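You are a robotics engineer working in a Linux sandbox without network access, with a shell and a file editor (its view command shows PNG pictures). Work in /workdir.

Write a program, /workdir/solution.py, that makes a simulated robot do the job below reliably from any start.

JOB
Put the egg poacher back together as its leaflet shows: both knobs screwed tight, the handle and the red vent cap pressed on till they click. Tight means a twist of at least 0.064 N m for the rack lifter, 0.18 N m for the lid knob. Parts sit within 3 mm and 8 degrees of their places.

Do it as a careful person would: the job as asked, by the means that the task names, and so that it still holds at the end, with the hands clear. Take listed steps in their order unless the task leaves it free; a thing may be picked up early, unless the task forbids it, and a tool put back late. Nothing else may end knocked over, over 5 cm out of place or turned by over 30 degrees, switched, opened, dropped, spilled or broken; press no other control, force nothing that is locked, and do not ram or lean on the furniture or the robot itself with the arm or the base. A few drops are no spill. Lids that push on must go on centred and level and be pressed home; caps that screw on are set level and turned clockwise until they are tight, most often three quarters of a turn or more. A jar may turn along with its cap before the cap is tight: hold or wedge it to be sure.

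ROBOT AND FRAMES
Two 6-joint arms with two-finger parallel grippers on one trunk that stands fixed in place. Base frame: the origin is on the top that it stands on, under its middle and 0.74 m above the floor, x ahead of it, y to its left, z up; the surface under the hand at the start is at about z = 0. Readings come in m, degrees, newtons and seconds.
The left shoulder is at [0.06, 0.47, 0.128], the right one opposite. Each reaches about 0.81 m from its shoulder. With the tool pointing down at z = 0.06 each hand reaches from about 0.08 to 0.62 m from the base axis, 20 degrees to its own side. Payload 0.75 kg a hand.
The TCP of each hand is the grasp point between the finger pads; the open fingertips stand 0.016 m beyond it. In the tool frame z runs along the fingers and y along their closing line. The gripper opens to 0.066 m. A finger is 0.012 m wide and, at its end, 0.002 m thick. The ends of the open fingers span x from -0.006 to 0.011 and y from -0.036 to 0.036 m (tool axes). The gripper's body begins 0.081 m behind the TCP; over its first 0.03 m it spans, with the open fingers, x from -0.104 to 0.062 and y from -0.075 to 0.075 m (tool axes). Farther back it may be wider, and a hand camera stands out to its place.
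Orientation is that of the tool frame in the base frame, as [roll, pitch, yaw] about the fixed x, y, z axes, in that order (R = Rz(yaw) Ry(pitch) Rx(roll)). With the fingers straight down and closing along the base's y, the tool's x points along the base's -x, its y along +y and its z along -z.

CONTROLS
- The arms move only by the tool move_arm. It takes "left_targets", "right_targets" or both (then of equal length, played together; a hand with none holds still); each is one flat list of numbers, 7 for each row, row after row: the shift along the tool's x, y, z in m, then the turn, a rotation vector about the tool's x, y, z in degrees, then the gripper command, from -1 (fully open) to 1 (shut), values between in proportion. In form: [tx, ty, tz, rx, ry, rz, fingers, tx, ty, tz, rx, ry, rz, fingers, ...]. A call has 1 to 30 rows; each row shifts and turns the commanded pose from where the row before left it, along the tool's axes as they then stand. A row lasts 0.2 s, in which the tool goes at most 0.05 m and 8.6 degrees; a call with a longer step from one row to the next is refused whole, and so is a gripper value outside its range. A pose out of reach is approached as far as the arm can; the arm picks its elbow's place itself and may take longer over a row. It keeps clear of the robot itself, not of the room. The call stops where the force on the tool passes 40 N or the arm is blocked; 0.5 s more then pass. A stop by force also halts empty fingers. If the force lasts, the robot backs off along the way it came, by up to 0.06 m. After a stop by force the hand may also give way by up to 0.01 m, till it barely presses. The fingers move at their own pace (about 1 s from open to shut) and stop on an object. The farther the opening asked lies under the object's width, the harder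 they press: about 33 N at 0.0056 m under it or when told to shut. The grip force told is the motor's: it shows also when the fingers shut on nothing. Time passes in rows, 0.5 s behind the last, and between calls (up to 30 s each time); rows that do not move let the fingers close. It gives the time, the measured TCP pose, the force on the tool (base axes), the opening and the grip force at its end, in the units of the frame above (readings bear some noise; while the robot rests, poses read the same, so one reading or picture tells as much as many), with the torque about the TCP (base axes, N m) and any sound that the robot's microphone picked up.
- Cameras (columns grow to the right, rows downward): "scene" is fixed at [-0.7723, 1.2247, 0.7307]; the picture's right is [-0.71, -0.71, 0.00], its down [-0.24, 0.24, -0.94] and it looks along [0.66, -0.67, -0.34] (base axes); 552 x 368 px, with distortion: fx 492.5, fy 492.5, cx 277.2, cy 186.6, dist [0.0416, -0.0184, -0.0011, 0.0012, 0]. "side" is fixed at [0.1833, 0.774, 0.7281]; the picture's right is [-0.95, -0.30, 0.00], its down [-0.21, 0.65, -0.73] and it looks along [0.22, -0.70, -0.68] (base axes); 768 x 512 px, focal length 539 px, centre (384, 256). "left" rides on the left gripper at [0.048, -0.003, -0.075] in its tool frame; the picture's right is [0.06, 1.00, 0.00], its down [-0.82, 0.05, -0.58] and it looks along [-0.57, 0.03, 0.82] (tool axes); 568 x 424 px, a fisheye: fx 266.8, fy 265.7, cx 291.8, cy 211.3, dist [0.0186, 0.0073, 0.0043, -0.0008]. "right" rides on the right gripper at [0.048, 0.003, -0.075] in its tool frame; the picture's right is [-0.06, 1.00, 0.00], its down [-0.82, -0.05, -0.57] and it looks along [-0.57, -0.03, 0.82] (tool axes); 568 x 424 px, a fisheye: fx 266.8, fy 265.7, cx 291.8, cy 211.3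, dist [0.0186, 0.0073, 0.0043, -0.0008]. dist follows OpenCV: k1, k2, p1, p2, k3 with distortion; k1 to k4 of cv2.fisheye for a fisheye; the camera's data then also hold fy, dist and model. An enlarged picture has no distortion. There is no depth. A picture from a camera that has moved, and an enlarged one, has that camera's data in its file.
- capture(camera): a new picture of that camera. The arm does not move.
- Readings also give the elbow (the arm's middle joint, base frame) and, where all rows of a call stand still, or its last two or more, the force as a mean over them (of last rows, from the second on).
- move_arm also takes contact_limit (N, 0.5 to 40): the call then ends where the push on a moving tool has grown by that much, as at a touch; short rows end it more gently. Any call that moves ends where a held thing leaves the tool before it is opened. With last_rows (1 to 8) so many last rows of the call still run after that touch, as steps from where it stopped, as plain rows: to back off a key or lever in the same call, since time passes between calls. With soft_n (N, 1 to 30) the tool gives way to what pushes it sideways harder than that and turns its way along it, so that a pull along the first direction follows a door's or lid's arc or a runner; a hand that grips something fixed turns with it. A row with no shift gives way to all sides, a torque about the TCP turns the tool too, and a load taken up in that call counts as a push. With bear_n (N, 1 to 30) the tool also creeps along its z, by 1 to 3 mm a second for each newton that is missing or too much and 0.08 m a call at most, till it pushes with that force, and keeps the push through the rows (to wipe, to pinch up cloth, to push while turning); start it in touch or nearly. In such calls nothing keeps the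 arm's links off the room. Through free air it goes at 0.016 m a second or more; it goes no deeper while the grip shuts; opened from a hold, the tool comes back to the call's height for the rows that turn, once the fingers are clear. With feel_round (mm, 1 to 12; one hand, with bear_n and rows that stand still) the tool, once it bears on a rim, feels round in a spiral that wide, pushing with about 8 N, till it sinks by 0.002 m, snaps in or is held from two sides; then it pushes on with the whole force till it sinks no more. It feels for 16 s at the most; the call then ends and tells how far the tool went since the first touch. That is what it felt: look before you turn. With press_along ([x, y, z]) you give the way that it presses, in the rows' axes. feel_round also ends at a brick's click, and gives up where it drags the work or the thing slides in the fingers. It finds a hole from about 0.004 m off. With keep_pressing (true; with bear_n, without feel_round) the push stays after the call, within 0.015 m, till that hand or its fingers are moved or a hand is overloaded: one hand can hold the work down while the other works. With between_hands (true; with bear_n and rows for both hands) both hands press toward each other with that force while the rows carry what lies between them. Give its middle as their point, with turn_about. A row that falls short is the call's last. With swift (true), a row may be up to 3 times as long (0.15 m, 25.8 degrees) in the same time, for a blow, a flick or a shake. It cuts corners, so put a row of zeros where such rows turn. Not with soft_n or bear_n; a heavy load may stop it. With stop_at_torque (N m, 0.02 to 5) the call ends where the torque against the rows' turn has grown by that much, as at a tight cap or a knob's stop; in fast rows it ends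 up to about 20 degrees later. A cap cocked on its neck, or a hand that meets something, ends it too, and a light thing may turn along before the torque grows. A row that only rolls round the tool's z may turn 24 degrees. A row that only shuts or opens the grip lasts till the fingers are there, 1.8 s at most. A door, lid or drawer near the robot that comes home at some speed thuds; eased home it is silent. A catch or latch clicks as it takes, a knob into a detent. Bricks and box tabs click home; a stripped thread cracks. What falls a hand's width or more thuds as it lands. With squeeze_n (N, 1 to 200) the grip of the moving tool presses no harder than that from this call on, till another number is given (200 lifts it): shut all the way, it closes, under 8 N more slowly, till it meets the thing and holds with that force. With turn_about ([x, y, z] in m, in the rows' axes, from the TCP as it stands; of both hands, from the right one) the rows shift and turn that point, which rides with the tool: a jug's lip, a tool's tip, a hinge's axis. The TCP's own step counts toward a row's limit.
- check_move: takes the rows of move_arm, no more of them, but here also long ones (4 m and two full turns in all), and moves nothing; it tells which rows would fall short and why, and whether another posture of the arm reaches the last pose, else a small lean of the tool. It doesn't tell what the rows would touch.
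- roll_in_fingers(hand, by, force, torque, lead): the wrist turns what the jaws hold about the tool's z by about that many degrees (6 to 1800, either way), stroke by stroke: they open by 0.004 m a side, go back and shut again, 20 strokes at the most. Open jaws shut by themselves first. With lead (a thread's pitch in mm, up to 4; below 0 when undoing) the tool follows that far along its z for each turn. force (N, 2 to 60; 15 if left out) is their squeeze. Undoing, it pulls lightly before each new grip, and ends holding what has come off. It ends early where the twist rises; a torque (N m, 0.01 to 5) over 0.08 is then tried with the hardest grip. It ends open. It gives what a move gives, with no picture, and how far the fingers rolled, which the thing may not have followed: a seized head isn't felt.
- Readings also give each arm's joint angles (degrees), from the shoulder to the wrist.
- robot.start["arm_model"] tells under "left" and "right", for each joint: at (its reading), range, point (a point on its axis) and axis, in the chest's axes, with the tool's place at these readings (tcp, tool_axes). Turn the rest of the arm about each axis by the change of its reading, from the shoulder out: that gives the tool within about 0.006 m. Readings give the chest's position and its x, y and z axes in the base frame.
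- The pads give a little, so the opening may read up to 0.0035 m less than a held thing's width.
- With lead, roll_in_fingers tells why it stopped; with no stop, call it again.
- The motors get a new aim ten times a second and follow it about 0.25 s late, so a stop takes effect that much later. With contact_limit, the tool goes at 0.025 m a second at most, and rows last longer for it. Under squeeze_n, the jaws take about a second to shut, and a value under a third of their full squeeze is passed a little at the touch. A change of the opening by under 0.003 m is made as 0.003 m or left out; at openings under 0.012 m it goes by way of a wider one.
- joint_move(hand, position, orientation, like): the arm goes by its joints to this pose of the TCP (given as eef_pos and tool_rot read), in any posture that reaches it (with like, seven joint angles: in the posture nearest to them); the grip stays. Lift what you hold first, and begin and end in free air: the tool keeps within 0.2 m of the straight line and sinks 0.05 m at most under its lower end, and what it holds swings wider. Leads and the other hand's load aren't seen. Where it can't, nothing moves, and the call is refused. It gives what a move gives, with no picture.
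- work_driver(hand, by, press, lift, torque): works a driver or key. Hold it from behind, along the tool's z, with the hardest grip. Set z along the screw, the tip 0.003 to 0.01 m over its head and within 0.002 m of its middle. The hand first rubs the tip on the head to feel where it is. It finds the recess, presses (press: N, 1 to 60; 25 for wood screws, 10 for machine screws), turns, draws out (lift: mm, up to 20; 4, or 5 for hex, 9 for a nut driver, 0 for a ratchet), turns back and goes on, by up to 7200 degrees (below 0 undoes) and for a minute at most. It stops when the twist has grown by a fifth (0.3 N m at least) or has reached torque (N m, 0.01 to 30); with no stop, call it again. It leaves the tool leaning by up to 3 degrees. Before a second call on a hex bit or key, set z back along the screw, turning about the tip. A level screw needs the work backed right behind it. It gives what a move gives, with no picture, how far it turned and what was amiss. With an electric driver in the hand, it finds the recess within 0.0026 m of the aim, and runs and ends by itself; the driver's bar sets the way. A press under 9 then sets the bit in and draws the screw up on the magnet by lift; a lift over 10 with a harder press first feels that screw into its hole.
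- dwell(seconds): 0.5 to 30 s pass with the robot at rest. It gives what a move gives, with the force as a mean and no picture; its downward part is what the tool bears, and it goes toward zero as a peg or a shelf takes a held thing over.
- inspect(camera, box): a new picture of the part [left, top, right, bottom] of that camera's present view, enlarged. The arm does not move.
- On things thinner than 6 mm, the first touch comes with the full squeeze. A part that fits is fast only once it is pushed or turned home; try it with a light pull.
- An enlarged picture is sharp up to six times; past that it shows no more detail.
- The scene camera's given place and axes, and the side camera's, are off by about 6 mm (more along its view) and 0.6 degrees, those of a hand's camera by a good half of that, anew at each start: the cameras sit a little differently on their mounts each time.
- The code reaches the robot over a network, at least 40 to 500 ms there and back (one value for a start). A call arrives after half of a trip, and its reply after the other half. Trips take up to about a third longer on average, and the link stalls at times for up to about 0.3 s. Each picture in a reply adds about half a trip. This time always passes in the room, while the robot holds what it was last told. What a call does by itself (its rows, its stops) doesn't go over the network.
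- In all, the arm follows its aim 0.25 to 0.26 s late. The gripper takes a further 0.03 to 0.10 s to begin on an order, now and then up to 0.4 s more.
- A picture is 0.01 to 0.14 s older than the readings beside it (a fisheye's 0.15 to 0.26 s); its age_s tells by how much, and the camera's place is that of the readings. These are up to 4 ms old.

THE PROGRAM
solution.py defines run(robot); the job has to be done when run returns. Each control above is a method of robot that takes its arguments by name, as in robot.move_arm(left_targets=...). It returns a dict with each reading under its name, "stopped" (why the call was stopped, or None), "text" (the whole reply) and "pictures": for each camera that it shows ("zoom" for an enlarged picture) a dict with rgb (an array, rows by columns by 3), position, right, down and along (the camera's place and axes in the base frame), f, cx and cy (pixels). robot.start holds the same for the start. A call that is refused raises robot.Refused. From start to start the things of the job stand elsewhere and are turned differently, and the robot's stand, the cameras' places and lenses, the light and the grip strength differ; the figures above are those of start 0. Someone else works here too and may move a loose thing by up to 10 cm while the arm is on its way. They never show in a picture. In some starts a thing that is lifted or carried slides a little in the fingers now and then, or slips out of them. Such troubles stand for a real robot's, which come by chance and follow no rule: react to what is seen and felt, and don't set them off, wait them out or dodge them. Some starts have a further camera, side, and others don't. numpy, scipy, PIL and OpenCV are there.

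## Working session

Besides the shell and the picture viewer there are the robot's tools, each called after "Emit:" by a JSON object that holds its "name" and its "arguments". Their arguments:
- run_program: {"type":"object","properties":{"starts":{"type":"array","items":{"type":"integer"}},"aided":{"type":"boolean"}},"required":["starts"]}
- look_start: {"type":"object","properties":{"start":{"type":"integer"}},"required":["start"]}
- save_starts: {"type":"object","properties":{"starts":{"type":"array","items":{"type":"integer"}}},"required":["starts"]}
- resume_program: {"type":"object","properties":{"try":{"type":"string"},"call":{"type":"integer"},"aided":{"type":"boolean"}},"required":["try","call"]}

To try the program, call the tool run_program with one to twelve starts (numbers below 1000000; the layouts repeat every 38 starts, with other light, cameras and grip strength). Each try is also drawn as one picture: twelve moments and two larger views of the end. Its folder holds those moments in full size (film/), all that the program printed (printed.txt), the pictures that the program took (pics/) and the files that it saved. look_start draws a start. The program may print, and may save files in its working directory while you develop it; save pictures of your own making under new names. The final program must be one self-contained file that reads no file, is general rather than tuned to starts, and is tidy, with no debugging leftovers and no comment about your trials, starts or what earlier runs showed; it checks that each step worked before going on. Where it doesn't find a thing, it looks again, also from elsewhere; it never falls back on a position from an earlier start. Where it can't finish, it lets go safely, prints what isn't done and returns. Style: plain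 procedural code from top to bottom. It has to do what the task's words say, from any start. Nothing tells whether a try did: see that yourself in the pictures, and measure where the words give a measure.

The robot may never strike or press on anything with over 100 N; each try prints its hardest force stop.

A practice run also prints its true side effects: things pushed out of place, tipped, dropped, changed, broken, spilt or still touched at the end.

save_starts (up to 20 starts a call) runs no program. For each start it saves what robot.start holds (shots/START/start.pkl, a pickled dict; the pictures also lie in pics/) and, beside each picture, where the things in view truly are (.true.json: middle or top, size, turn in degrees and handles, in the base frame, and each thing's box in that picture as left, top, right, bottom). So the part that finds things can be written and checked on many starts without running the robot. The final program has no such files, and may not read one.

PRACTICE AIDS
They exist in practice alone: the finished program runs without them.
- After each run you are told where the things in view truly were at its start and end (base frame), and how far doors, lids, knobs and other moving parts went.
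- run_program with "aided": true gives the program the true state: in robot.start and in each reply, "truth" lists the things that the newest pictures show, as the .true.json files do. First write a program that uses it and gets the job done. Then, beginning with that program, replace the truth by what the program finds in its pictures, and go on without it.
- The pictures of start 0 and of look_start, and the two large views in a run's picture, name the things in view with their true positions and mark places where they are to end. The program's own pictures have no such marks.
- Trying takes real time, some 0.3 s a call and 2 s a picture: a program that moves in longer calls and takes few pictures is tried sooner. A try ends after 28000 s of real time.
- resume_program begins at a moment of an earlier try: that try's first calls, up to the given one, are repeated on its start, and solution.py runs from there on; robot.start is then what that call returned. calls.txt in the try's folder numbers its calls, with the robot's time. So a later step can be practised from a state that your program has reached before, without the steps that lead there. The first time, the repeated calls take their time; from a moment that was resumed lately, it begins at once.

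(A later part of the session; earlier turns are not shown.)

View /workdir/tmp/a.png

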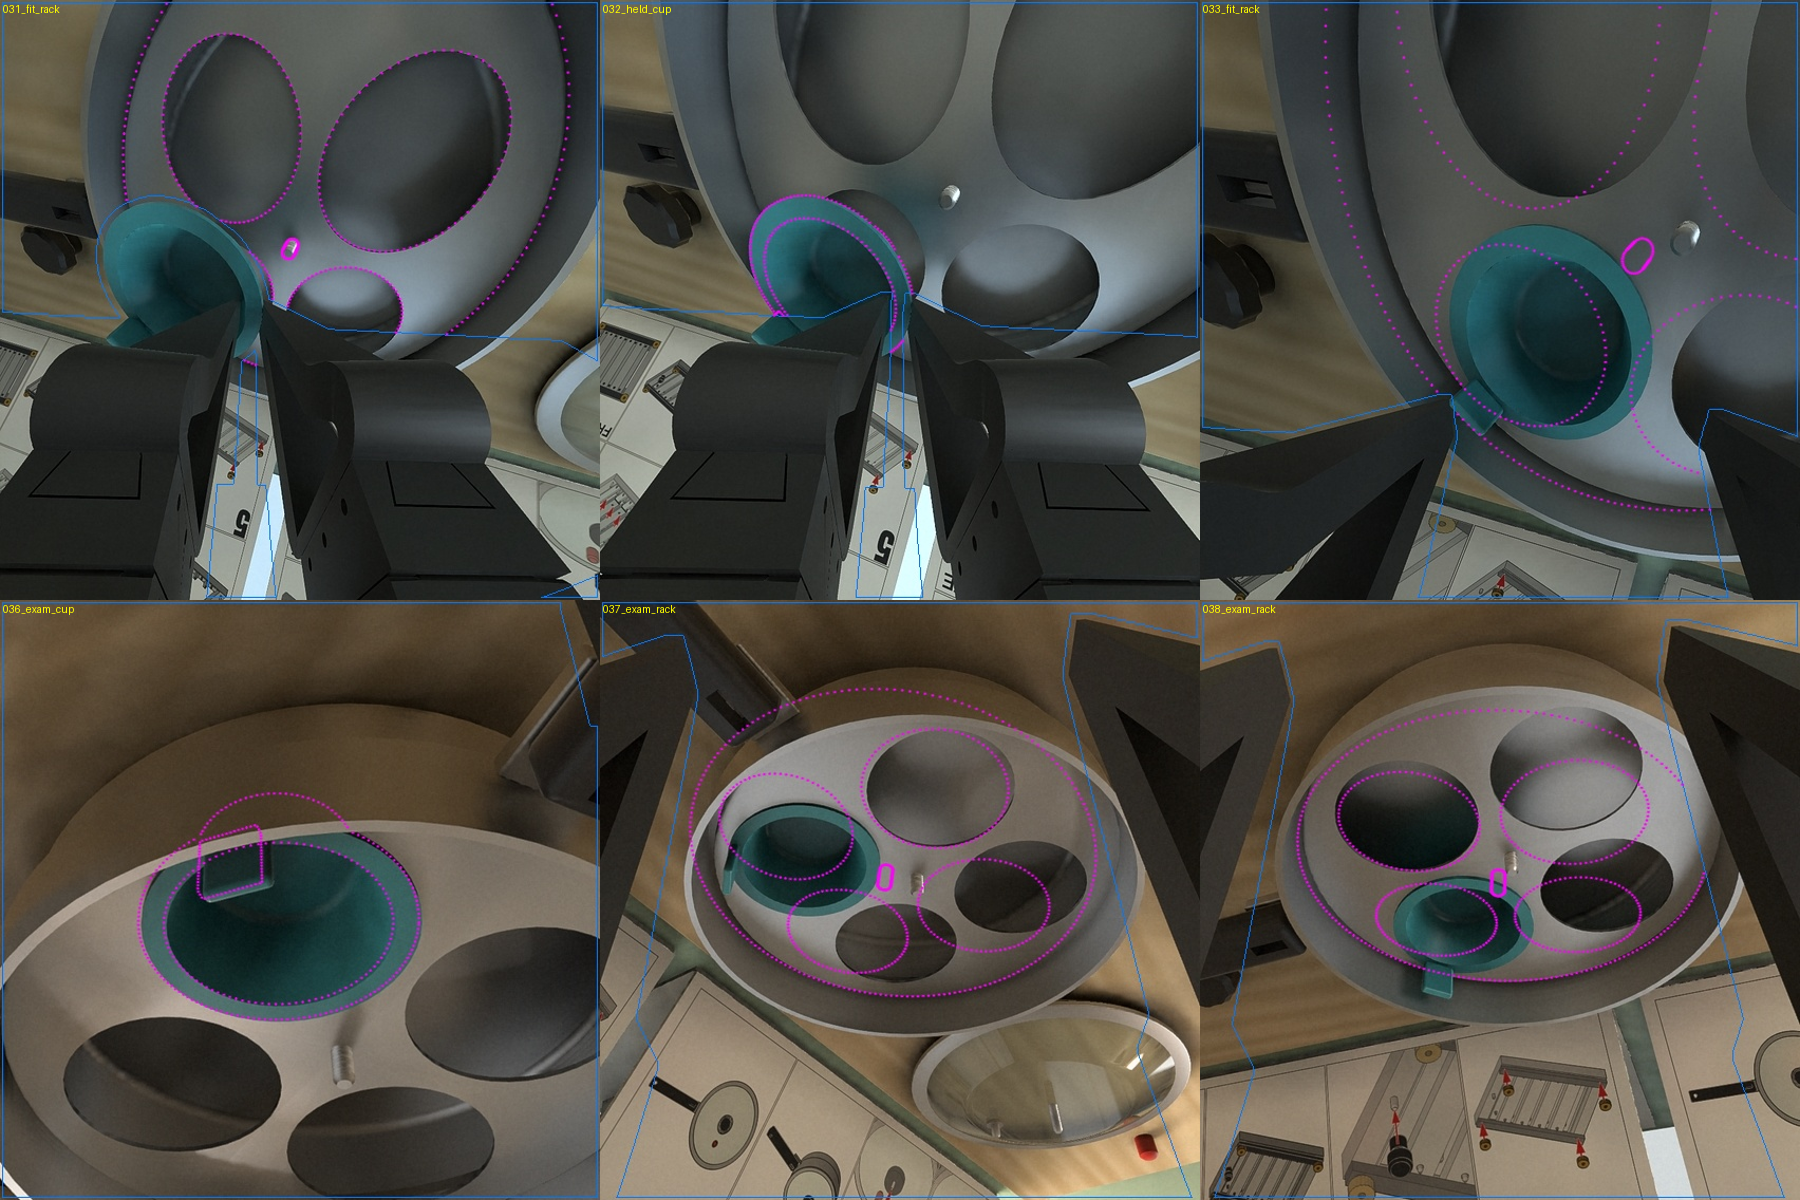

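```bash
cd /workdir && cat src/20_motion.py && awk '{t=$2+0} 1' runs/060_start66/calls.txt | sed -n '255,300p' | cut -c1-220
```

```text
# ---------------------------------------------------------------- moving

def ask(control, **arguments):
    try:
        return getattr(state.robot, control)(**arguments)
    except state.robot.Refused as refusal:
        raise Trouble(f"a call was refused ({refusal})") from None


def note(reply):
    """Takes in new readings; they show whether the part in the fingers is still there."""
    state.reply = reply
    state.heard += str(reply.get("heard") or "")
    lost, hand = state.load, state.working
    told = "left the tool" in (reply["stopped"] or "")
    if lost and (told or opening(hand) < max(state.grasp.width - 8 * MM, 1 * MM)):
        lost.pose, state.load = fallen(lost, tool(hand) @ state.in_hand), None
        raise Trouble(f"the {lost.kind} slipped out of the fingers")


def play(hand, rows, **options):
    """Plays rows of a pose step (tool axes) and a gripper command; tells whether all of them ran."""
    rows = [[*step[:3, 3], *rotation_vector(step) / DEG, grip] for step, grip in rows]
    for start in range(0, len(rows), 30):
        flat = [float(value) for row in rows[start:start + 30] for value in row]
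        note(ask("move_arm", **{hand + "_targets": flat}, **options))
        if state.reply["stopped"]:
            return False
    return True


def send(hand, steps, **options):
    return play(hand, [(step, state.arm[hand].grip) for step in steps], **options)


def polar(hand, pose):
    """A pose as bearing, distance and height from the shoulder, lean and wrist roll."""
    out = place_of(pose) - SHOULDER[hand]
    local = spin(-bearing(out)) @ pose @ DOWN
    return np.array([bearing(out), norm(out[:2]), out[2], *tilt_onto(local[:3, 2])[:2], yaw_of(local)])


def from_polar(hand, p):
    return (shift(SHOULDER[hand]) @ spin(p[0]) @ shift(p[1], 0, p[2])
            @ turn(p[3], p[4], 0) @ spin(p[5]) @ DOWN)


def is_at_wall(hand, pose):
    """Whether the right elbow comes near the wall beside it."""
    q = joints_for(hand, pose)
    return hand == "right" and UPPER_ARM * np.sin(q[1]) * np.sin(q[0]) < -0.025


def off_wall(hand, pose):
    """The pose moved out from the shoulder till the elbow is clear of the wall."""
    while is_at_wall(hand, pose):
        pose = shift(5 * MM * heading(bearing(wrist_from_shoulder(hand, pose)))) @ pose
    return pose


def path_between(hand, a, b, count):
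    """Poses from one polar pose to another; they bend out round the wall."""
    between = [off_wall(hand, from_polar(hand, p)) for p in np.linspace(a, b, count + 1)[1:-1]]
    return [from_polar(hand, a), *between, from_polar(hand, b)]


def steps_to(hand, goal, pace):
    """The steps to a pose; they swing round the shoulder and never cross the wrist's stop."""
    a = polar(hand, read_pose(state.reply, hand))
    b = polar(hand, with_offsets(hand, goal, -state.arm[hand].offsets))
    d = b - a
    length = norm(np.array([d[0] * max(a[1], b[1]), d[1], d[2]]))
    angle = norm(np.array([d[3], d[4], abs(d[0] + d[5])])) + abs(d[0]) * norm(b[3:5])
    path, steps = path_between(hand, a, b, int(max(length / pace, angle / (7.5 * DEG))) + 1), []
    for here, there in zip(path, path[1:]):
        step = inverse(here) @ there
        count = int(norm(place_of(step)) / 0.045) + 1
        part = shift(place_of(step) / count)
        steps += [part] * (count - 1) + [part @ turn(rotation_vector(step))]
    return steps


def move(hand, goal, within=5 * MM, pace=0.04, tries=4):
    """Goes to a pose, making up for the joints' friction till the tool is near enough."""
    for _ in range(tries):
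        if not send(hand, steps_to(hand, goal, pace)):
            raise Trouble(f"the {hand} arm was stopped: {state.reply['stopped']}")
        miss = inverse(goal) @ tool(hand)
        if norm(place_of(miss)) < within and norm(rotation_vector(miss)) < 1.5 * DEG:
            break


def nudge(hand, by, rotate=(0, 0, 0), rows=1, **options):
    """Shifts and turns the tool a little (base axes); tells whether that ran to its end."""
    axes = tool(hand)[:3, :3].T
    step = shift(axes @ by / rows) @ turn(axes @ rotate / rows)
    return send(hand, [step] * rows, **options)


def grip_for(width):
    return max(1 - 2 * width / FULL_OPENING, -1.0)


def set_fingers(hand, width):
    state.arm[hand].grip = grip_for(width)
    send(hand, [np.eye(4)] * 2)


def correction(hand, goal):
    """The shift and the turn (base axes) that the tool lacks to this pose."""
    now = tool(hand)
    return place_of(goal) - place_of(now), rotation_vector(goal @ inverse(now))


def height_over(hand, goal):
    return tool(hand)[2, 3] - goal[2, 3]


def centre_on(hand, goal, within=0.5 * MM, tries=6, up=UP):
    """Brings the tool onto the line that goes up from the goal; its height may drift."""
    for _ in range(tries):
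        by, rotate = correction(hand, goal)
        aside = by - up * (by @ up)
        if norm(aside) < within and norm(rotate) < 1.2 * DEG:
            break
        nudge(hand, 0.7 * aside, 0.4 * rotate)


def sink_to(hand, goal, short=1.2 * MM, most=25, up=UP):
    """Lowers the tool to the goal in small corrected steps; tells whether it got that low."""
    for _ in range(most):
        by, rotate = correction(hand, goal)
        left = -by @ up
        if left < short:
            return True
        step = 0.6 * (by + left * up) - np.clip(0.5 * left, 2 * MM, 0.012) * up
        if state.reply[hand + "_wrist_force"][2] > 14 or not nudge(hand, step, 0.3 * rotate, rows=2):
            break
    return False


def relax(hand, keep=0.0):
    """Takes back the push that the soft arm has stored (all but keep), so that it stays put when it lets go."""
    for _ in range(5):
        push = state.reply[hand + "_wrist_force"][2] - keep
        if push < 2.0:
            break
        nudge(hand, np.array([0, 0, min(0.65 * MM * push, 0.012)]))


def wrist_roll(hand):
    return joints_for(hand, read_pose(state.reply, hand))[5]


def roll_to(hand, angle, pace, **options):
    """Rolls the wrist alone; clockwise from above is toward larger angles."""
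    way = angle - wrist_roll(hand)
    count = int(abs(way) / pace) + 1
    return send(hand, [spin(way / count)] * count, **options)


255 367.7 s inspect
256 369.2 s dwell
257 369.4 s inspect
258 370.5 s move_arm
259 371.3 s move_arm
260 372.4 s move_arm
261 373.5 s move_arm
262 374.6 s move_arm
263 375.7 s dwell
264 375.9 s inspect
265 377.1 s move_arm
266 378.2 s move_arm
267 379.3 s move_arm
268 380.4 s move_arm
269 381.5 s move_arm
270 382.6 s move_arm
271 383.7 s move_arm
272 384.7 s move_arm
273 385.8 s move_arm
274 387.0 s move_arm
275 388.1 s move_arm
276 389.1 s move_arm
277 390.2 s move_arm
278 391.3 s move_arm
279 392.4 s move_arm
280 393.4 s move_arm
281 394.3 s move_arm
282 395.2 s move_arm
283 396.1 s move_arm
284 397.8 s move_arm
285 399.2 s move_arm
286 400.3 s move_arm
287 402.2 s move_arm
288 403.4 s dwell
289 403.5 s inspect
290 404.8 s move_arm
291 408.3 s move_arm
292 409.2 s move_arm
293 410.3 s move_arm
294 412.7 s move_arm
295 413.8 s dwell
296 414.0 s inspect
297 417.0 s move_arm
298 418.4 s dwell
299 418.6 s inspect
300 420.3 s move_arm
```

```bash
cd /workdir && cat src/30_vision.py; for k in rack pan lid handle; do echo $k; cat runs/060_*/log.txt runs/044_*/log.txt | grep -E "exam $k " | awk '{print $5,$6}' | sort | uniq -c | awk '{printf "%s%s:%s ", substr($2,1,1),$3,$1}'; echo; done
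```

```text
# ---------------------------------------------------------------- pictures

def to_pixels(view, points):
    """Camera-frame points to pixels."""
    x, y, z = np.moveaxis(points, -1, 0)
    if view.dist is None:
        scale = 1 / np.maximum(z, 1e-3)
    else:
        radius = np.hypot(x, y) + 1e-12
        angle = np.arctan2(radius, z)
        scale = angle * np.polyval([*view.dist[::-1], 1], angle ** 2) / radius
    return np.stack([x * scale, y * scale], -1) * view.focal + view.centre


def make_view(hand, picture, width):
    camera = shift(picture["position"])
    axes = np.c_[picture["right"], picture["down"], picture["along"]]
    camera[:3, :3] = Rotation.from_matrix(axes).as_matrix()
    return SimpleNamespace(
        hand=hand, heights=None, read_camera=camera, width=width, rgb=picture["rgb"], dist=picture.get("dist"),
        focal=np.array([picture["f"], picture.get("fy", picture["f"])]),
        centre=np.array([picture["cx"], picture["cy"]]),
        image=cv2.GaussianBlur(np.sqrt(picture["rgb"].astype(np.float32) + 8), (0, 0), 0.7))


def locate_view(view):
    """Gives a view its true poses and the mask of what the fingers and the lens leave free."""
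    arm = state.arm[view.hand]
    view.tool = with_offsets(view.hand, view.read_camera @ inverse(arm.read_mount), arm.offsets)
    view.camera = view.tool @ arm.mount
    hidden = paint(view, finger_solids(view.width), inverse(arm.mount))
    if view.dist is not None:
        v, u = np.indices(hidden.shape)
        hidden[np.hypot(u - view.centre[0], v - view.centre[1]) > 1.07 * view.focal[0]] = 1
    margin = 2 * int(view.focal[0] * 0.008) + 1
    view.free = cv2.dilate(hidden, np.ones((margin, margin), np.uint8)) == 0
    view.free[[0, 1, -2, -1]] = view.free[:, [0, 1, -2, -1]] = False
    return view


def past_load(view):
    """The view without what the part in the fingers covers; the lid is glass, and the rack has holes."""
    kind, pose = state.load.kind, inverse(state.arm[view.hand].mount) @ state.in_hand
    hidden = paint(view, [] if kind == "lid" else BULK[kind], pose)
    if kind == "rack":
        hidden[paint(view, [round_solid((29, 7), at=at) for at in HOLES], pose) > 0] = 0
    return SimpleNamespace(**{**vars(view), "free": view.free & (cv2.dilate(hidden, disc(5)) == 0)})


def settle():
    """A picture is older than the readings beside it, so the arm has to have stood for a while."""
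    note(ask("dwell", seconds=0.5))


def look(hand):
    """A new wide picture."""
    settle()
    picture = ask("capture", camera=hand)["pictures"][hand]
    return locate_view(make_view(hand, picture, opening(hand)))


def look_at(hand, place, radius):
    """A new enlarged picture of a ball round this place."""
    settle()
    arm = state.arm[hand]
    seen = apply(inverse(tool(hand) @ arm.mount), place)
    height, width = arm.lens.rgb.shape[:2]
    half = np.clip(arm.lens.focal[0] * np.arctan(radius / norm(seen)), 35, 190)
    u, v = np.clip(to_pixels(arm.lens, seen), half, [width - half, height - half])
    box = [round(float(edge)) for edge in (u - half, v - half, u + half, v + half)]
    picture = ask("inspect", camera=hand, box=box)["pictures"]["zoom"]
    return locate_view(make_view(hand, picture, opening(hand)))


def sample(image, pixels):
    pixels = pixels.astype(np.float32)
    return cv2.remap(image, pixels[..., 0], pixels[..., 1], cv2.INTER_LINEAR,
                     borderMode=cv2.BORDER_REPLICATE)


def is_free(view, pixels):
    u = np.clip(np.round(pixels[..., 0]), 0, view.free.shape[1] - 1).astype(int)
    v = np.clip(np.round(pixels[..., 1]), 0, view.free.shape[0] - 1).astype(int)
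    return view.free[v, u]


def hull(points):
    """The indices of a convex solid's outline, clockwise on the picture (camera-frame points)."""
    flat = points[:, :2] / np.maximum(points[:, 2:], 2 * MM)
    return cv2.convexHull(flat.astype(np.float32), returnPoints=False)[:, 0], flat


def paint(view, solids, pose):
    """The mask of convex solids that lie at this pose in the camera's frame."""
    mask = np.zeros(view.rgb.shape[:2], np.uint8)
    for solid in solids:
        points = apply(pose, solid)
        corners = points[hull(points)[0]]
        along = np.linspace(0, 1, 6, endpoint=False)[:, None, None]
        border = (corners + along * (np.roll(corners, -1, 0) - corners)).swapaxes(0, 1)
        pixels = np.clip(to_pixels(view, border.reshape(-1, 3)), -4000, 4000)
        cv2.fillPoly(mask, [np.round(pixels * 8).astype(np.int32)], 1, shift=3)
    return mask


def outline(shape, pose):
    """Points and tangents on a shape's edges as a camera sees them, and which are its outline."""
    points, tangents = [np.zeros((0, 3))], [np.zeros((0, 3))]
    hulls = [hull(apply(pose, solid)) for solid in shape.solids]
    for solid, (order, _) in zip(shape.solids, hulls):
        corners = solid[np.r_[order, order[0]]]
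        length = np.r_[0, np.cumsum(norm(np.diff(corners, axis=0)))]
        at = np.arange(shape.spacing / 2, length[-1], shape.spacing)
        edge = np.searchsorted(length, at) - 1
        way = (corners[edge + 1] - corners[edge]) / np.diff(length)[edge, None]
        spots = corners[edge] + way * (at - length[edge])[:, None]
        seen = apply(pose, spots)
        keep = seen[:, 2] > 0.02
        for other, (border, flat) in zip(shape.solids, hulls):
            if other is not solid:
                side = np.roll(flat[border], -1, 0) - flat[border]
                gap = (seen[:, :2] / seen[:, 2:])[:, None] - flat[border]
                depth = (side[:, 0] * gap[..., 1] - side[:, 1] * gap[..., 0]) / (norm(side) + 1e-12)
                keep &= depth.min(1) < -0.001
        points.append(spots[keep])
        tangents.append(way[keep])
    outer = [np.ones(sum(map(len, points)), bool)]
    eye = place_of(inverse(pose))
    lines = [line for line in shape.lines if line[2] * (eye[2] - line[0][0, 2]) >= 0]
    return (np.vstack(points + [line[0] for line in lines]), np.vstack(tangents + [line[1] for line in lines]),
            np.concatenate(outer + [np.full(len(line[0]), line[2] == 0) for line in lines]))


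def find_edges(view, shape, pose, window):
    """Seeks the picture's edges across a shape's edges, up to window (m) away from them."""
    points, tangents, outer = outline(shape, pose)
    seen = apply(pose, points)
    pixels = to_pixels(view, seen)
    keep = is_free(view, pixels) & (seen[:, 2] > 0.02)
    if view.heights is not None:
        keep &= in_sight(view.heights, place_of(view.camera), apply(view.camera, seen))
    if not keep.any():
        return None
    points, pixels, outer, seen = points[keep], pixels[keep], outer[keep], seen[keep]
    along = to_pixels(view, apply(pose, points + 1e-4 * tangents[keep])) - pixels
    along /= norm(along)[:, None] + 1e-12
    across = np.c_[along[:, 1], -along[:, 0]]
    reach = max(1.5, max(window, shape.rough) * view.focal[0] / np.median(norm(seen)))
    stride = max(0.5, reach / 16)
    offsets = np.arange(-reach - 2 * stride, reach + 2.1 * stride, stride)
    spots = pixels[:, None] + offsets[:, None] * across[:, None]
    profile = sum(sample(view.image, spots + side * along[:, None]) for side in (-2, 0, 2)) / 3
    fall = (profile[:, :-2] - profile[:, 2:]) / np.sqrt(2 * stride)
    strength = norm(fall)
    if shape.tint is not None:
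        strength[outer] = fall[outer] @ shape.tint
    strength *= is_free(view, spots[:, 1:-1])
    offsets = offsets[1:-1]
    before, here, after = strength[:, :-2], strength[:, 1:-1], strength[:, 2:]
    merit = np.minimum(here, 1.0) * (here > before) * (here >= after)
    best = (merit * np.exp(-(offsets[1:-1] / reach) ** 2)).argmax(1)
    a, b, c, found = (each[np.arange(len(best)), best] for each in (before, here, after, merit))
    miss = offsets[best + 1] + stride * (a - c) / (2 * np.minimum(a - 2 * b + c, -1e-6))
    return SimpleNamespace(points=points, across=across, reach=reach, miss=miss,
                           pixels=pixels + miss[:, None] * across,
                           weight=np.clip((found - shape.faint) / shape.faint, 0, 1))


def fit(sights, spread, windows, start=0.0):
    """Fits parameters, known to lie within spread of zero, to the pictures' edges.

    sights(x) lists each view with a shape and that shape's pose in the camera's frame.
    Returns the parameters and the share of the edges in sight that were found in their place.
    """
    spread = np.array(spread, float)
    x, share = start / spread, 0.0
    for window in windows:
        now = sights(x * spread)
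        nearby = [sights((x + 1e-3 * unit) * spread) for unit in np.eye(len(x))]
        slopes, misses, weights = [np.zeros((0, len(x)))], [np.zeros(0)], [np.zeros(0)]
        for k, (view, shape, pose) in enumerate(now):
            edges = find_edges(view, shape, pose, window)
            if edges is None:
                continue
            pixels = to_pixels(view, np.array(
                [apply(each[k][2], edges.points) for each in [now] + nearby]))
            slopes.append(((pixels[1:] - pixels[0]) * edges.across).sum(2).T * 3e3 / edges.reach)
            misses.append(3 * edges.miss / edges.reach)
            weights.append(edges.weight)
        slope, miss, weight = np.vstack(slopes), np.concatenate(misses), np.concatenate(weights)
        step = np.zeros(len(x))
        for _ in range(6):
            trust = 0.3 * weight / (1 + (miss - slope @ step) ** 2) ** 2
            step = np.linalg.solve(slope.T * trust @ slope + np.eye(len(x)),
                                   slope.T * trust @ miss - x)
        x += step
        share = np.sum((abs(miss - slope @ step) < 1.5) * (weight > 0.3)) / max(len(miss), 25)
    return x * spread, share


def fit_firmly(sights, spread, windows, starts):
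    """Like fit; unless that explains nearly all edges, a clearly better fit from another start wins."""
    x, share = fit(sights, spread, windows)
    for start in starts:
        if share < 0.85:
            other = fit(sights, spread, windows[2:], start)
            if other[1] > share + 0.08:
                x, share = other
    return x, share


def displaced(pose, x, about):
    """A pose shifted by x[:3] and turned about a point by x[3:6] (base axes)."""
    return shift(about + x[:3]) @ turn(x[3:6]) @ shift(-about) @ pose


def windows_from(widest, narrowest=0.7 * MM):
    count = int(np.log(widest / narrowest) / np.log(1.5)) + 2
    return np.geomspace(widest, narrowest, count)


def screened(views, *things):
    """The views that show the first part, knowing what the parts not named hide of it."""
    heights = height_map(things)
    points = apply(things[0].pose, POINTS[things[0].kind][::7])
    return [SimpleNamespace(**{**vars(view), "heights": heights}) for view in views
            if is_free(view, to_pixels(view, apply(inverse(view.camera), points))).any()]


def layers_of(thing):
    """The shapes that show where a part is, its own outline first, each with the part it is of."""
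    layers = [(SHAPES[other.kind], other) for other in fitted_to(thing) if other.kind not in STEEL]
    if not layers and thing.kind in KEYS:
        layers = [(KEYS[thing.kind], thing)]
    return [(SHAPES[thing.kind], thing)] + layers


def refit(thing, views, side=5 * MM, height=1 * MM, tilt=0.3 * DEG, yaw=4 * DEG):
    """Refines a part's pose, which is known that well; returns the share of its edges found."""
    layers = [(view, shape, inverse(view.camera), owner.pose)
              for shape, owner in layers_of(thing) for view in screened(views, owner)]
    about = middle_of(thing)

    def sights(x):
        change = displaced(np.eye(4), x, about)
        return [(view, shape, camera @ change @ pose) for view, shape, camera, pose in layers]

    starts = [np.r_[side * heading(way), 0, 0, 0] for way in ANY_YAW[::4]]
    x, share = fit_firmly(sights, [side, side, height, tilt, tilt, yaw], windows_from(2.2 * side), starts)
    if share > 0.3:
        set_pose(thing, displaced(thing.pose, x, about))
    return share


rack
F0.10:2 T0.46:1 T0.56:1 T0.66:1 T0.68:1 T0.69:1 T0.70:1 T0.71:1 T0.72:1 T0.73:1 T0.74:1 T0.75:3 T0.76:4 T0.77:2 T0.78:4 T0.79:7 T0.80:5 T0.81:4 T0.82:4 T0.83:6 T0.84:9 T0.85:1 T0.86:6 T0.87:7 T0.88:4 T0.89:2 T0.90:2 T0.91:8 T0.92:2 T0.93:6 T0.94:1 T0.95:2 T0.96:2 
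pan
T0.80:1 T0.82:1 T0.83:2 T0.84:3 T0.85:4 T0.86:5 T0.87:5 T0.88:4 T0.89:8 T0.90:10 T0.91:9 T0.92:12 T0.93:10 T0.94:8 T0.95:9 T0.96:8 T0.97:5 
lid
F0.31:1 F0.49:1 T0.74:1 T0.80:1 T0.82:3 T0.83:2 T0.84:1 T0.85:4 T0.86:3 T0.87:8 T0.88:5 T0.89:6 T0.90:15 T0.91:12 T0.92:3 T0.93:4 T0.94:1 
handle
F0.28:1 T0.72:1 T0.74:1 T0.78:1 T0.80:1 T0.81:2 T0.82:2 T0.83:2 T0.84:1 T0.85:1 T0.86:4 T0.87:5 T0.88:8 T0.89:6 T0.90:9 T0.91:14 T0.92:11 T0.93:16 T0.94:14 T0.95:9 
```

```bash
cd /workdir && cat src/25_shapes.py | sed -n 95,220p; cat tmp/exam.py; grep -hE "exam rack True 0\.(56|6)" runs/060_*/log.txt runs/044_*/log.txt; grep -lE "exam rack True 0\.(56)" runs/060_*/log.txt runs/044_*/log.txt
```

```text
}
KEY_YAWS = {"pan": np.arange(0, 360, 2.5), "rack": np.arange(-40, 41, 5), "lid": np.arange(0, 360, 4),
            "cup": np.arange(0, 360, 8), "handle": np.array([0, 180])}

# The room that a part takes, as convex solids.
BULK = {kind: [*shape.solids, *KEYS.get(kind, make_shape()).solids] for kind, shape in SHAPES.items()}
BULK["pan"] += [round_solid((96, 0), (96, 2)), box_solid((98, 131), (-12, 12), (30, 36))]
BULK["pan"] += [apply(spin(yaw), box_solid((95, 98), (-13, 13), (0, 58))) for yaw in ANY_YAW]
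BULK["rack"] += [round_solid((93, 0), (93, 8))]
BULK["lid"] += [round_solid((r, 0), (r, z)) for r, z in ((99, 11), (80, 16), (65, 20), (50, 22))]
POINTS = {kind: np.vstack(solids) for kind, solids in BULK.items()}
MIDDLE = {kind: np.array([0, 0, points[:, 2].max() / 2]) for kind, points in POINTS.items()}
RADIUS = {kind: norm(points - MIDDLE[kind]).max() for kind, points in POINTS.items()}
STEEL = ("pan", "lid", "rack")
ROUND = ("lifter", "knob", "guard", "cap")


# ---------------------------------------------------------------- the things on the table

CELL = 0.002
CORNER = np.array([-0.15, -0.65])


def make_thing(kind, pose):
    """A part; its base is the part that it has been fitted to."""
    return SimpleNamespace(kind=kind, pose=pose, base=None)


def among(thing, things):
    return any(thing is other for other in things)


def the(kind):
    return next(thing for thing in state.things if thing.kind == kind)


def loose(kind=None):
    return [thing for thing in state.things
            if thing.base is None and thing.kind != "pan" and kind in (None, thing.kind)]


def fitted_to(base):
    return [thing for thing in state.things if thing.base is base]


def is_covered(thing):
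    """Whether a part is under the lid."""
    return thing.base is not None and thing.base.kind == "rack" and the("lid").base is not None


def middle_of(thing):
    return apply(thing.pose, MIDDLE[thing.kind])


def distance_between(thing, other):
    """About how wide the gap between two parts is."""
    return norm(middle_of(thing) - middle_of(other)) - RADIUS[thing.kind] - RADIUS[other.kind]


def carry(thing, change):
    thing.pose = change @ thing.pose
    for other in fitted_to(thing):
        carry(other, change)


def set_pose(thing, pose):
    """Notes where a part is now; what is fitted to it goes along, and a part in or on the pan shifts the pan."""
    if thing.base and thing.kind != "handle":
        carry(the("pan"), shift((place_of(pose) - place_of(thing.pose)) * LEVEL))
    carry(thing, pose @ inverse(thing.pose))


def cells_of(points):
    return (np.asarray(points)[..., :2] - CORNER) / CELL


def height_map(without=(), margin=0.0, extra=()):
    """How high the board, the robot's feet, the leaflets and the parts stand, widened by the margin."""
    heights = np.zeros((650, 450), np.float32)
    solids = [apply(thing.pose, solid) for thing in [*state.things, *extra]
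              if not among(thing, [*without, state.load]) for solid in BULK[thing.kind]]
    solids += [round_solid((42, 100)), round_solid((20, 900)), apply(state.board, BOARD.solids[0])]
    solids += [round_solid((95, 60), at=place[:2] / MM) for place in SHOULDER.values()]
    solids += [apply(state.board, box_solid((x, 500), (-500, 500), (2 * (x - 185),))) for x in range(200, 320, 10)]
    for solid in sorted(solids, key=lambda solid: solid[:, 2].max()):
        border = cv2.convexHull(np.round(cells_of(solid)).astype(np.int32))
        cv2.fillConvexPoly(heights, border, float(solid[:, 2].max()))
    return cv2.dilate(heights, disc(margin / CELL))


def disc(radius):
    size = 2 * round(radius) + 1
    return cv2.getStructuringElement(cv2.MORPH_ELLIPSE, (size, size))


def height_at(heights, points):
    u, v = np.moveaxis(np.round(cells_of(points)).astype(int), -1, 0)
    return heights[np.clip(v, 0, heights.shape[0] - 1), np.clip(u, 0, heights.shape[1] - 1)]


def distance_from(cells):
    """A map of how far it is to the nearest of these cells."""
    return CELL * cv2.distanceTransform((cells == 0).astype(np.uint8), cv2.DIST_L2, 5)


def fallen(thing, pose):
    """How a part lies that has fallen flat from this pose onto whatever is under it."""
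    length, width = POINTS[thing.kind][:, :2].max(0)
    spots = np.mgrid[-length:length:CELL, -width:width:CELL, 0:1].reshape(3, -1).T
    spots = spots[np.hypot(np.maximum(abs(spots[:, 0]) - length + width, 0), spots[:, 1]) < width - 3 * MM]
    spots = apply(spin(yaw_of(pose)), spots)
    slopes = np.mgrid[-0.5:0.51:0.05, -0.5:0.51:0.05, 0:1].reshape(3, -1).T
    lifts = (height_at(height_map([thing]), place_of(pose) + spots) - slopes @ spots.T).max(1)
    normal = UP - slopes[lifts.argmin()]
    slant = turn(tilt_onto(normal / norm(normal)))
    return shift(place_of(pose) * LEVEL + lifts.min() * UP) @ slant @ spin(yaw_of(pose))


def in_sight(heights, eye, points):
    """Which points nothing hides from this eye."""
    way = (eye - points) / norm(eye - points)[:, None]
    steps = MM * np.r_[4:40:3, 40:120:5][:, None]
    ray = points[:, None] + steps * way[:, None]
    return (ray[..., 2] > height_at(heights, ray) - 1.5 * MM).all(1)


from dev import *
import core as C
from multiprocessing import Pool
_g,_y=C.likeliest_pose,C.find_yaw
def _l(*a): r=_g(*a); state.dbg=r[1]; return r
def _k(*a): r=_y(*a); state.dbgk=r[0]; return r
C.likeliest_pose,C.find_yaw=_l,_k
def one(f):
    thing,views,D=load_kept(f[5:]); t=time.time(); g0=middle_of(thing)
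    T=[t for t in D['truth'] or [] if t['name'].split()[-1]==thing.kind]
    if not T: return None
    if FALL and thing.kind in ('rack','lid','handle') and not thing.base: thing.pose=fallen(thing,thing.pose)
    state.dbgk=-1; ok=work_out_pose(thing,views); m=middle_of(thing) if thing.kind!='pan' else apply(thing.pose,[.016,0,.029])
    tr=min(T,key=lambda t:norm(np.array(t['centre'])-m)); e=(np.array(tr['centre'])-m)/MM
    ye=wrap(yaw_of(thing.pose)/DEG-tr['yaw']-(90 if thing.kind=='cup' else 0),90 if thing.kind=='rack' else 360) if thing.kind in KEYS else 0
    return dict(ye=ye,f=f,kind=thing.kind,ok=ok,share=state.dbg,key=state.dbgk,e=e,tilt=tilt_of(thing.pose)/DEG,tt=tr['tilt'],t=time.time()-t,g=(np.array(tr['centre'])-g0)/MM,base=thing.base is not None,pose=thing.pose)
FALL=False
if __name__=='__main__':
    fs=sorted(f for a in sys.argv[2:] for f in glob.glob('runs/'+a))
    with Pool(2) as p: R=[r for r in p.map(one,fs,1) if r]
    pickle.dump(R,open('tmp/'+sys.argv[1]+'.pkl','wb'))
    for r in R:
        good=r['ok'] and norm(r['e'][1:])<8 and abs(r['e'][0])<14 and abs(r['tilt']-r['tt'])<7 and (abs(r['ye'])<5 or r['tt']>10)
        if not good or r['tt']>5 or r['share']<.55:
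            print('good' if good else 'WRONG' if r['ok'] else 'none',r['f'][5:-4],f"sh{r['share']:.2f} k{r['key']:.2f} ye{r['ye']:.0f} e{r['e'].round().astype(int)} tilt{r['tilt']:.0f}/{r['tt']} guess{r['g'].round().astype(int)} {r['t']:.0f}s")
    print(len(R),'total time',sum(r['t'] for r in R))
    for k in SHAPES:
        for b in (False,True):
            G=[r for r in R if r['kind']==k and r['base']==b and r['ok'] and r['tt']<5]
            if G: print(k,b,len(G),'share',np.percentile([r['share'] for r in G],[0,10,50]).round(2),'key',np.percentile([r['key'] for r in G],[0,10,50]).round(2),'yaw',np.percentile([r['ye'] for r in G],[0,10,50,90,100]).round(1))
[135] #4 exam rack True 0.68 key 0.89 [ 0.1 -1.3  1.6] -> [ 271.3 -248.3   13.5] tilt[-0.  -0.1] yaw0.4 true[ 4 -2 -1] t0
[355] #25 exam rack True 0.69 key 0.75 [ 2.8  6.3 -0.6] -> [357.   -3.4  40.6] tilt[-0.  0.] yaw5.2 true[ 5 -4  0] t0
[914] #73 exam rack True 0.66 key 0.44 [3.3 7.5 1.1] -> [357.5   0.8  41.7] tilt[-0. -0.] yaw81.9 true[ 5 -4 -1] t0
[925] #78 exam rack True 0.56 key 0.74 [ 3.2  5.6 -0.3] -> [378.7 -17.   40.6] tilt[-0.  0.] yaw-4.6 true[ 7 -2  0] t0
runs/044_start52/log.txt
```

```bash
cd /workdir && cat src/10_head.py | sed -n 1,153p
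```

```text
"""Assembles the egg poacher in the order of its leaflet.

Lengths are in m and angles in radians.  A pose is a 4 x 4 matrix.  The arms' readings are
corrected by a calibration made at the start, so all poses here are true base-frame poses.
"""
from functools import cache
from types import SimpleNamespace

import cv2
import numpy as np
from scipy.spatial.transform import Rotation

MM = 0.001
DEG = np.pi / 180
HANDS = ("right", "left")
SHOULDER = {"left": np.array([0.06, 0.47, 0.128]), "right": np.array([0.06, -0.47, 0.128])}
UPPER_ARM, FOREARM, WRIST_TO_TCP = 0.30585, 0.3, 0.1998
FULL_OPENING = 0.066
TIP = 0.016                     # the fingertips lie this far beyond the TCP

state = SimpleNamespace()


class Trouble(Exception):
    """A step did not work; the message says what was found."""


# ---------------------------------------------------------------- poses and kinematics

def shift(x, y=0.0, z=0.0):
    pose = np.eye(4)
    pose[:3, 3] = x if np.ndim(x) else (x, y, z)
    return pose


def turn(x, y=0.0, z=0.0):
    """The pose of a rotation vector."""
    pose = np.eye(4)
    pose[:3, :3] = cv2.Rodrigues(np.array(x if np.ndim(x) else (x, y, z), float))[0]
    return pose


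def spin(angle):
    return turn(0, 0, angle)


def inverse(pose):
    return np.linalg.inv(pose)


def place_of(pose):
    return pose[:3, 3].copy()


def apply(pose, points):
    return np.asarray(points) @ pose[:3, :3].T + pose[:3, 3]


def rotation_vector(pose):
    return Rotation.from_matrix(pose[:3, :3]).as_rotvec()


def wrap(angle, period=2 * np.pi):
    return (angle + period / 2) % period - period / 2


def bearing(vector):
    return np.arctan2(vector[1], vector[0])


def heading(angle):
    return np.array([np.cos(angle), np.sin(angle), 0.0])


def norm(vector):
    return np.linalg.norm(vector, axis=-1)


def first(items):
    return items[0]


def tilt_onto(axis):
    """The rotation vector that takes +z to this unit vector by the shortest way."""
    side = np.array([-axis[1], axis[0], 0.0])
    if norm(side) < 1e-9:
        return np.array([0.0, 0.0 if axis[2] > 0 else np.pi, 0.0])
    return side / norm(side) * np.arctan2(norm(side), axis[2])


def tilt_of(pose):
    return norm(tilt_onto(pose[:3, 2]))


def yaw_of(pose):
    return bearing((turn(-tilt_onto(pose[:3, 2])) @ pose)[:3, 0])


def levelled(pose):
    return shift(place_of(pose)) @ spin(yaw_of(pose))


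UP = np.array([0.0, 0.0, 1.0])
LEVEL = 1 - UP
DOWN = turn(0, np.pi, 0)


def tool_at(place, yaw, lean=0.0):
    """Fingers down, the camera looking toward yaw; lean swings the fingertips that way."""
    return shift(place) @ spin(yaw) @ turn(0, -lean, 0) @ DOWN


def forward(hand, q):
    return (shift(SHOULDER[hand]) @ spin(q[0]) @ turn(0, q[1], 0) @ shift(0, 0, UPPER_ARM)
            @ turn(0, q[2], 0) @ shift(0, 0, FOREARM) @ spin(q[3]) @ turn(0, q[4], 0)
            @ spin(q[5]) @ shift(0, 0, WRIST_TO_TCP))


def wrist_from_shoulder(hand, pose):
    return place_of(pose) - WRIST_TO_TCP * pose[:3, 2] - SHOULDER[hand]


def joints_for(hand, pose):
    wrist = wrist_from_shoulder(hand, pose)
    span = np.clip(norm(wrist), 0.05, UPPER_ARM + FOREARM - 1e-5)
    lift = np.arccos((UPPER_ARM ** 2 + span ** 2 - FOREARM ** 2) / (2 * UPPER_ARM * span))
    elbow = np.arccos((span ** 2 - UPPER_ARM ** 2 - FOREARM ** 2) / (2 * UPPER_ARM * FOREARM))
    shoulder = np.arctan2(norm(wrist[:2]), wrist[2]) - lift
    rest = (spin(bearing(wrist)) @ turn(0, shoulder + elbow, 0)).T @ pose
    return np.array([bearing(wrist), shoulder, elbow, bearing(rest[:3, 2]),
                     np.arccos(np.clip(rest[2, 2], -1, 1)), np.arctan2(rest[2, 1], -rest[2, 0])])


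def with_offsets(hand, pose, offsets):
    """Where the tool gets to from this pose if each joint turns on by its offset."""
    q = joints_for(hand, pose)
    return forward(hand, q + offsets) @ inverse(forward(hand, q)) @ pose


def read_pose(reply, hand):
    pose = shift(reply[hand + "_eef_pos"])
    pose[:3, :3] = Rotation.from_euler("xyz", reply[hand + "_tool_rot"], degrees=True).as_matrix()
    return pose


def tool(hand):
    return with_offsets(hand, read_pose(state.reply, hand), state.arm[hand].offsets)


def opening(hand):
    return state.reply[hand + "_width"]
```

```bash
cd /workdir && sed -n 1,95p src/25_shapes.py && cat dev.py
```

```text
# ---------------------------------------------------------------- what things look like (in mm)

DARK = -np.ones(3) / np.sqrt(3)
REDDISH = np.array([1.0, -1.0, 0.0])
TEAL = np.array([-1.0, 0.5, 0.5])
ANY_YAW = np.arange(24) * 15 * DEG


def round_solid(*rings, sides=36, at=(0, 0)):
    """The convex solid round circles given as (radius, height)."""
    angle = np.arange(sides) * 2 * np.pi / sides
    return MM * np.vstack([np.c_[at[0] + r * np.cos(angle), at[1] + r * np.sin(angle),
                                 np.full(sides, z)] for r, z in rings])


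def box_solid(xs, ys, zs):
    return MM * np.array([(x, y, z) for x in xs for y in ys for z in zs], float)


def rounded_box(x, y, z, radius):
    corners = []
    for up in np.linspace(0, np.pi / 2, 4):
        for side in np.linspace(0, np.pi / 2, 4):
            a, b, c = radius * (1 - np.r_[np.cos(up) * heading(side)[:2], np.sin(up)])
            corners.append(box_solid((a - x, x - a), (b - y, y - b), (c, z - c)))
    return np.vstack(corners)


def circle(radius, height, count, at=(0, 0), facing=1):
    """An edge as points and tangents, and whether it shows from above (1), below (-1) or as an outline (0)."""
    angle = np.arange(count) * 2 * np.pi / count
    return (round_solid((radius, height), sides=count, at=at),
            np.c_[-np.sin(angle), np.cos(angle), np.zeros(count)], facing)


def polyline(corners, spacing, facing=1):
    points, tangents = [], []
    for a, b in zip(np.array(corners[:-1], float), np.array(corners[1:], float)):
        count = max(1, round(norm(b - a) / spacing))
        points += [a + (b - a) * (k + 0.5) / count for k in range(count)]
        tangents += [(b - a) / norm(b - a)] * count
    return MM * np.array(points), np.array(tangents), facing


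def make_shape(solids=(), lines=(), tint=None, spacing=1.0, faint=0.12, rough=0.0):
    """Convex solids that give the outline, further edges, and the colour inside the outline."""
    return SimpleNamespace(solids=solids, lines=lines, tint=tint, spacing=spacing * MM, faint=faint, rough=rough * MM)


def finger_solids(width):
    tip = [(9.0, -0.1, 16), (9.0, 1.6, 16), (-1.2, -0.1, 16), (-1.2, 1.6, 16),
           (19.7, 27, -40), (19.7, 0, -40), (-23, 0, -40), (-23, 27, -40)]
    root = box_solid((-45, 21), (6, 70), (-62, -27))
    return [(solid + [0, width / 2, 0]) * [1, side, 1]
            for solid in (MM * np.array(tip), root) for side in (1, -1)]


def fingertip_shape(width):
    corners = np.array([(13.9, 13.3, -10), (8.95, 1.53, 16), (8.95, -0.13, 16), (-1.15, -0.13, 16),
                        (-10.25, 2.44, -10)]) + [0, width / MM / 2, 0]
    return make_shape(lines=[polyline(corners[::-side] * [1, side, 1], 0.5, 0) for side in (1, -1)], tint=DARK)


BOARD_TOP = 0.012
BOARD = make_shape([box_solid((-175, 175), (-440, 440), (0, 12))], tint=REDDISH, spacing=8, faint=0.06)
HOLES = [(35.35 * a, 35.35 * b) for a, b in ((1, 1), (-1, 1), (-1, -1), (1, -1))]
SLOT = [(x, y, 17.6) for x, y in ((-69, -3), (-52, -3), (-52, 3), (-69, 3), (-69, -3))]

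# A part's frame has its origin at its foot, on its axis.
SHAPES = {
    "pan": make_shape(lines=[circle(98, 58, 200), circle(95, 58, 200)]),
    "rack": make_shape([round_solid((3, 8), (3, 18), (2.1, 19))], [circle(92.8, 8, 200)], spacing=0.5),
    "lid": make_shape([round_solid((3, 23), (3, 39), (2.1, 40))],
                      [circle(99.1, 9, 200), circle(88.1, 11, 200)], spacing=0.5),
    "cup": make_shape([round_solid((21, 0), (29, 25.7), sides=48), round_solid((34.6, 25.7), (34.6, 27), sides=60)],
                      [circle(28.3, 27, 100)], TEAL, 1.5),
    "handle": make_shape([rounded_box(74.4, 11.8, 17.6, 3.8)], tint=DARK, spacing=1.5),
    "lifter": make_shape([round_solid((6.9, 0), (6.9, 12)), round_solid((10.4, 12), (10.4, 22), (9, 24.3))],
                         tint=DARK, spacing=0.7, rough=0.9),
    "knob": make_shape([round_solid((10.5, 0), (10.5, 11)),
                        round_solid((10.5, 11), (18.6, 16.6), (18.6, 25.8), (15.7, 29.3))], tint=DARK, rough=1.5),
    "guard": make_shape([round_solid((22, 0), (22, 8), sides=60)], [circle(3.6, 8, 24)], DARK),
    "cap": make_shape([round_solid((7.45, 0.7), (7.45, 13.9))], [circle(3.2, 0.7, 30, facing=-1)], REDDISH, 0.4),
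}

# What shows how a part is turned about its axis.
KEYS = {
    "pan": make_shape([box_solid((110, 126), (-2.5, 2.5), (36, 48))],
                      [polyline([(101, -12, 35.6), (131, -12, 35.6), (131, 12, 35.6), (101, 12, 35.6)], 0.7)]),
    "rack": make_shape(lines=[circle(30.6, 8, 80, at) for at in HOLES]),
    "lid": make_shape([round_solid((3, 24.6), (3, 31), (2, 32.5), at=(0, 46))], [circle(6, 24.6, 50, (0, 46))],
                      spacing=0.5),
    "cup": make_shape([box_solid((30.6, 33.5), (-7, 7), (27, 43))]),
    "handle": make_shape(lines=[polyline(SLOT, 0.7), circle(3.8, 17.6, 34, (61.6, 0))]),
}
import pickle, glob, json, sys, time
sys.path.insert(0,'/workdir')
from core import *
import core
np.set_printoptions(suppress=True,linewidth=200,precision=2)
def load(f): return pickle.load(open(f,'rb'))
def fake(s): begin(SimpleNamespace(start=load(f'/workdir/shots/{s}/start.pkl')))
def oldview(f,h):
    p=load(f); return locate_view(make_view(h,p,p['r'][h+'_width']))
def truths(s):
    th={}
    for f in sorted(glob.glob(f'/workdir/shots/{s}/pics/*.true.json')):
        for t in json.load(open(f))['things']: th[(t['name'],tuple(t['centre']))]=t
    return list(th.values())
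def overlay(view,items,sc=1,mask=True,local=False):
    im=cv2.resize(view.rgb,None,fx=sc,fy=sc,interpolation=cv2.INTER_CUBIC)
    if mask:
        for c in cv2.findContours(cv2.resize(view.free.astype(np.uint8),None,fx=sc,fy=sc),cv2.RETR_LIST,cv2.CHAIN_APPROX_NONE)[0]: cv2.polylines(im,[c],True,(0,120,255),1)
    for shape,pose in items:
        T=pose if local else inverse(view.camera)@pose
        uv=to_pixels(view,apply(T,outline(shape,T)[0]))
        for u,v in uv[is_free(view,uv)]: cv2.circle(im,(int(((u+.5)*sc-.5)*16),int(((v+.5)*sc-.5)*16)),12,(255,0,255),-1,cv2.LINE_AA,4)
    return im
def sheet(ims,out='/workdir/tmp/a.png',cols=3,w=None):
    w=w or ims[0].shape[1]; ims=[cv2.resize(i,(w,int(i.shape[0]*w/i.shape[1])),interpolation=cv2.INTER_AREA) for i in ims]; h=max(i.shape[0] for i in ims)
    W=np.zeros((h*((len(ims)+cols-1)//cols),w*cols,3),np.uint8)
    for k,i in enumerate(ims): W[k//cols*h:k//cols*h+i.shape[0],k%cols*w:k%cols*w+w]=i
    cv2.imwrite(out,W[...,::-1])
def unslim(d):
    v=SimpleNamespace(**{**d,'heights':None}); v.image=cv2.GaussianBlur(np.sqrt(v.rgb.astype(np.float32) + 8), (0, 0), 0.7); return v
def load_survey(d,verbose=False):
    S=load(d+'/survey.pkl'); begin(SimpleNamespace(start=S['start']))
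    V=[unslim(v) for v in S['views']]; T=[unslim(v) for v in S['tips']]
    sh=[calibrate_mount(h,[v for v in V[::2]+T if v.hand==h]) for h in HANDS]
    V=[locate_view(v) for v in V]
    share,arms,board=calibrate_joints(V,state.board)
    for h in HANDS: state.arm[h].offsets,state.arm[h].mount=arms[h]
    state.board=board
    if verbose:
        print(d,np.array(sh),round(share,2),place_of(board)/MM,round(yaw_of(board)/DEG,2))
        for h in HANDS: a=state.arm[h]; print('  ',h,a.offsets/DEG,(place_of(a.mount)-place_of(a.read_mount))/MM,rotation_vector(a.mount@inverse(a.read_mount))/DEG)
    return [locate_view(v) for v in V],[locate_view(v) for v in T],S['start'].get('truth')
def load_close(d):
    S=load(d+'/close.pkl'); begin(SimpleNamespace(start=S['start']))
    for h in HANDS: state.arm[h].offsets,state.arm[h].mount=S['arm'][h]
    state.board=S['board']
    return [locate_view(unslim(v)) for v in S['views']],{k:[locate_view(unslim(v)) for v in vs] for k,vs in S['close'].items()},S['start']['truth']
def truth_pose(tr,name,k=0):
    t=sorted([t for t in tr if t['name']==name],key=lambda t:t['centre'][1])[k]
    return shift(t['centre'][0],t['centre'][1],t['foot_top_z'][0])@spin(t['yaw']*DEG)
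def truth_list(tr):
    b=[t for t in tr if t['name']=='poacher board'][0]
    off=state.board@inverse(shift(b['centre'][0],b['centre'][1],0)@spin((b['yaw']+90)*DEG)); out=[]
    for t in tr:
        k=t['name'].split()[-1]
        if k in SHAPES: out.append((k,off@shift(t['centre'][0],t['centre'][1],t['foot_top_z'][0])@spin(t['yaw']*DEG+(np.pi/2 if k=='cup' else 0))@shift(-.016 if k=='pan' else 0),t['tilt']))
    return out
def surveys():
    for s in (0,2,9,14): yield s,load_survey(f'runs/011_start{s}')[0]
    for s in (20,27): yield s,load_close(f'runs/012_start{s}')[0]
def unslim(d):
    d=dict(d)
    if d['rgb'].ndim<3: d['rgb']=cv2.imdecode(d['rgb'],1)
    v=SimpleNamespace(**{**d,'heights':None}); v.image=cv2.GaussianBlur(np.sqrt(v.rgb.astype(np.float32) + 8), (0, 0), 0.7); return v
def load_kept(f):
    """a pkl written by devlog.keep -> (thing, views, record)"""
    D=load(glob.glob('/workdir/runs/'+f)[0]); vars(state).update(D['state'])
    state.arm={h:SimpleNamespace(offsets=a[0],mount=a[1],read_mount=a[2],grip=-1,cast=a[3] if len(a)>3 else 1.05) for h,a in D['arm'].items()}
    return (state.things[D['index']] if D['index'] is not None else None),[locate_view(unslim(v)) for v in D['views']],D
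def recalibrate(run):
    _,V,D=load_kept(run+'/000_survey.pkl'); state.board=shift(.35,0,0)
    for a in state.arm.values(): a.offsets=np.zeros(6); a.mount=a.read_mount
    F=[calibrate_mount(h,[v for v in V if v.hand==h]) for h in HANDS]; V=[locate_view(v) for v in V]
    m0={h:state.arm[h].mount for h in HANDS}
    share,arms,state.board=calibrate_joints(V,F,shift(.35,0,0))
    for h in HANDS: state.arm[h].offsets,state.arm[h].mount=arms[h]
    return [locate_view(v) for v in V],F,share,m0
```

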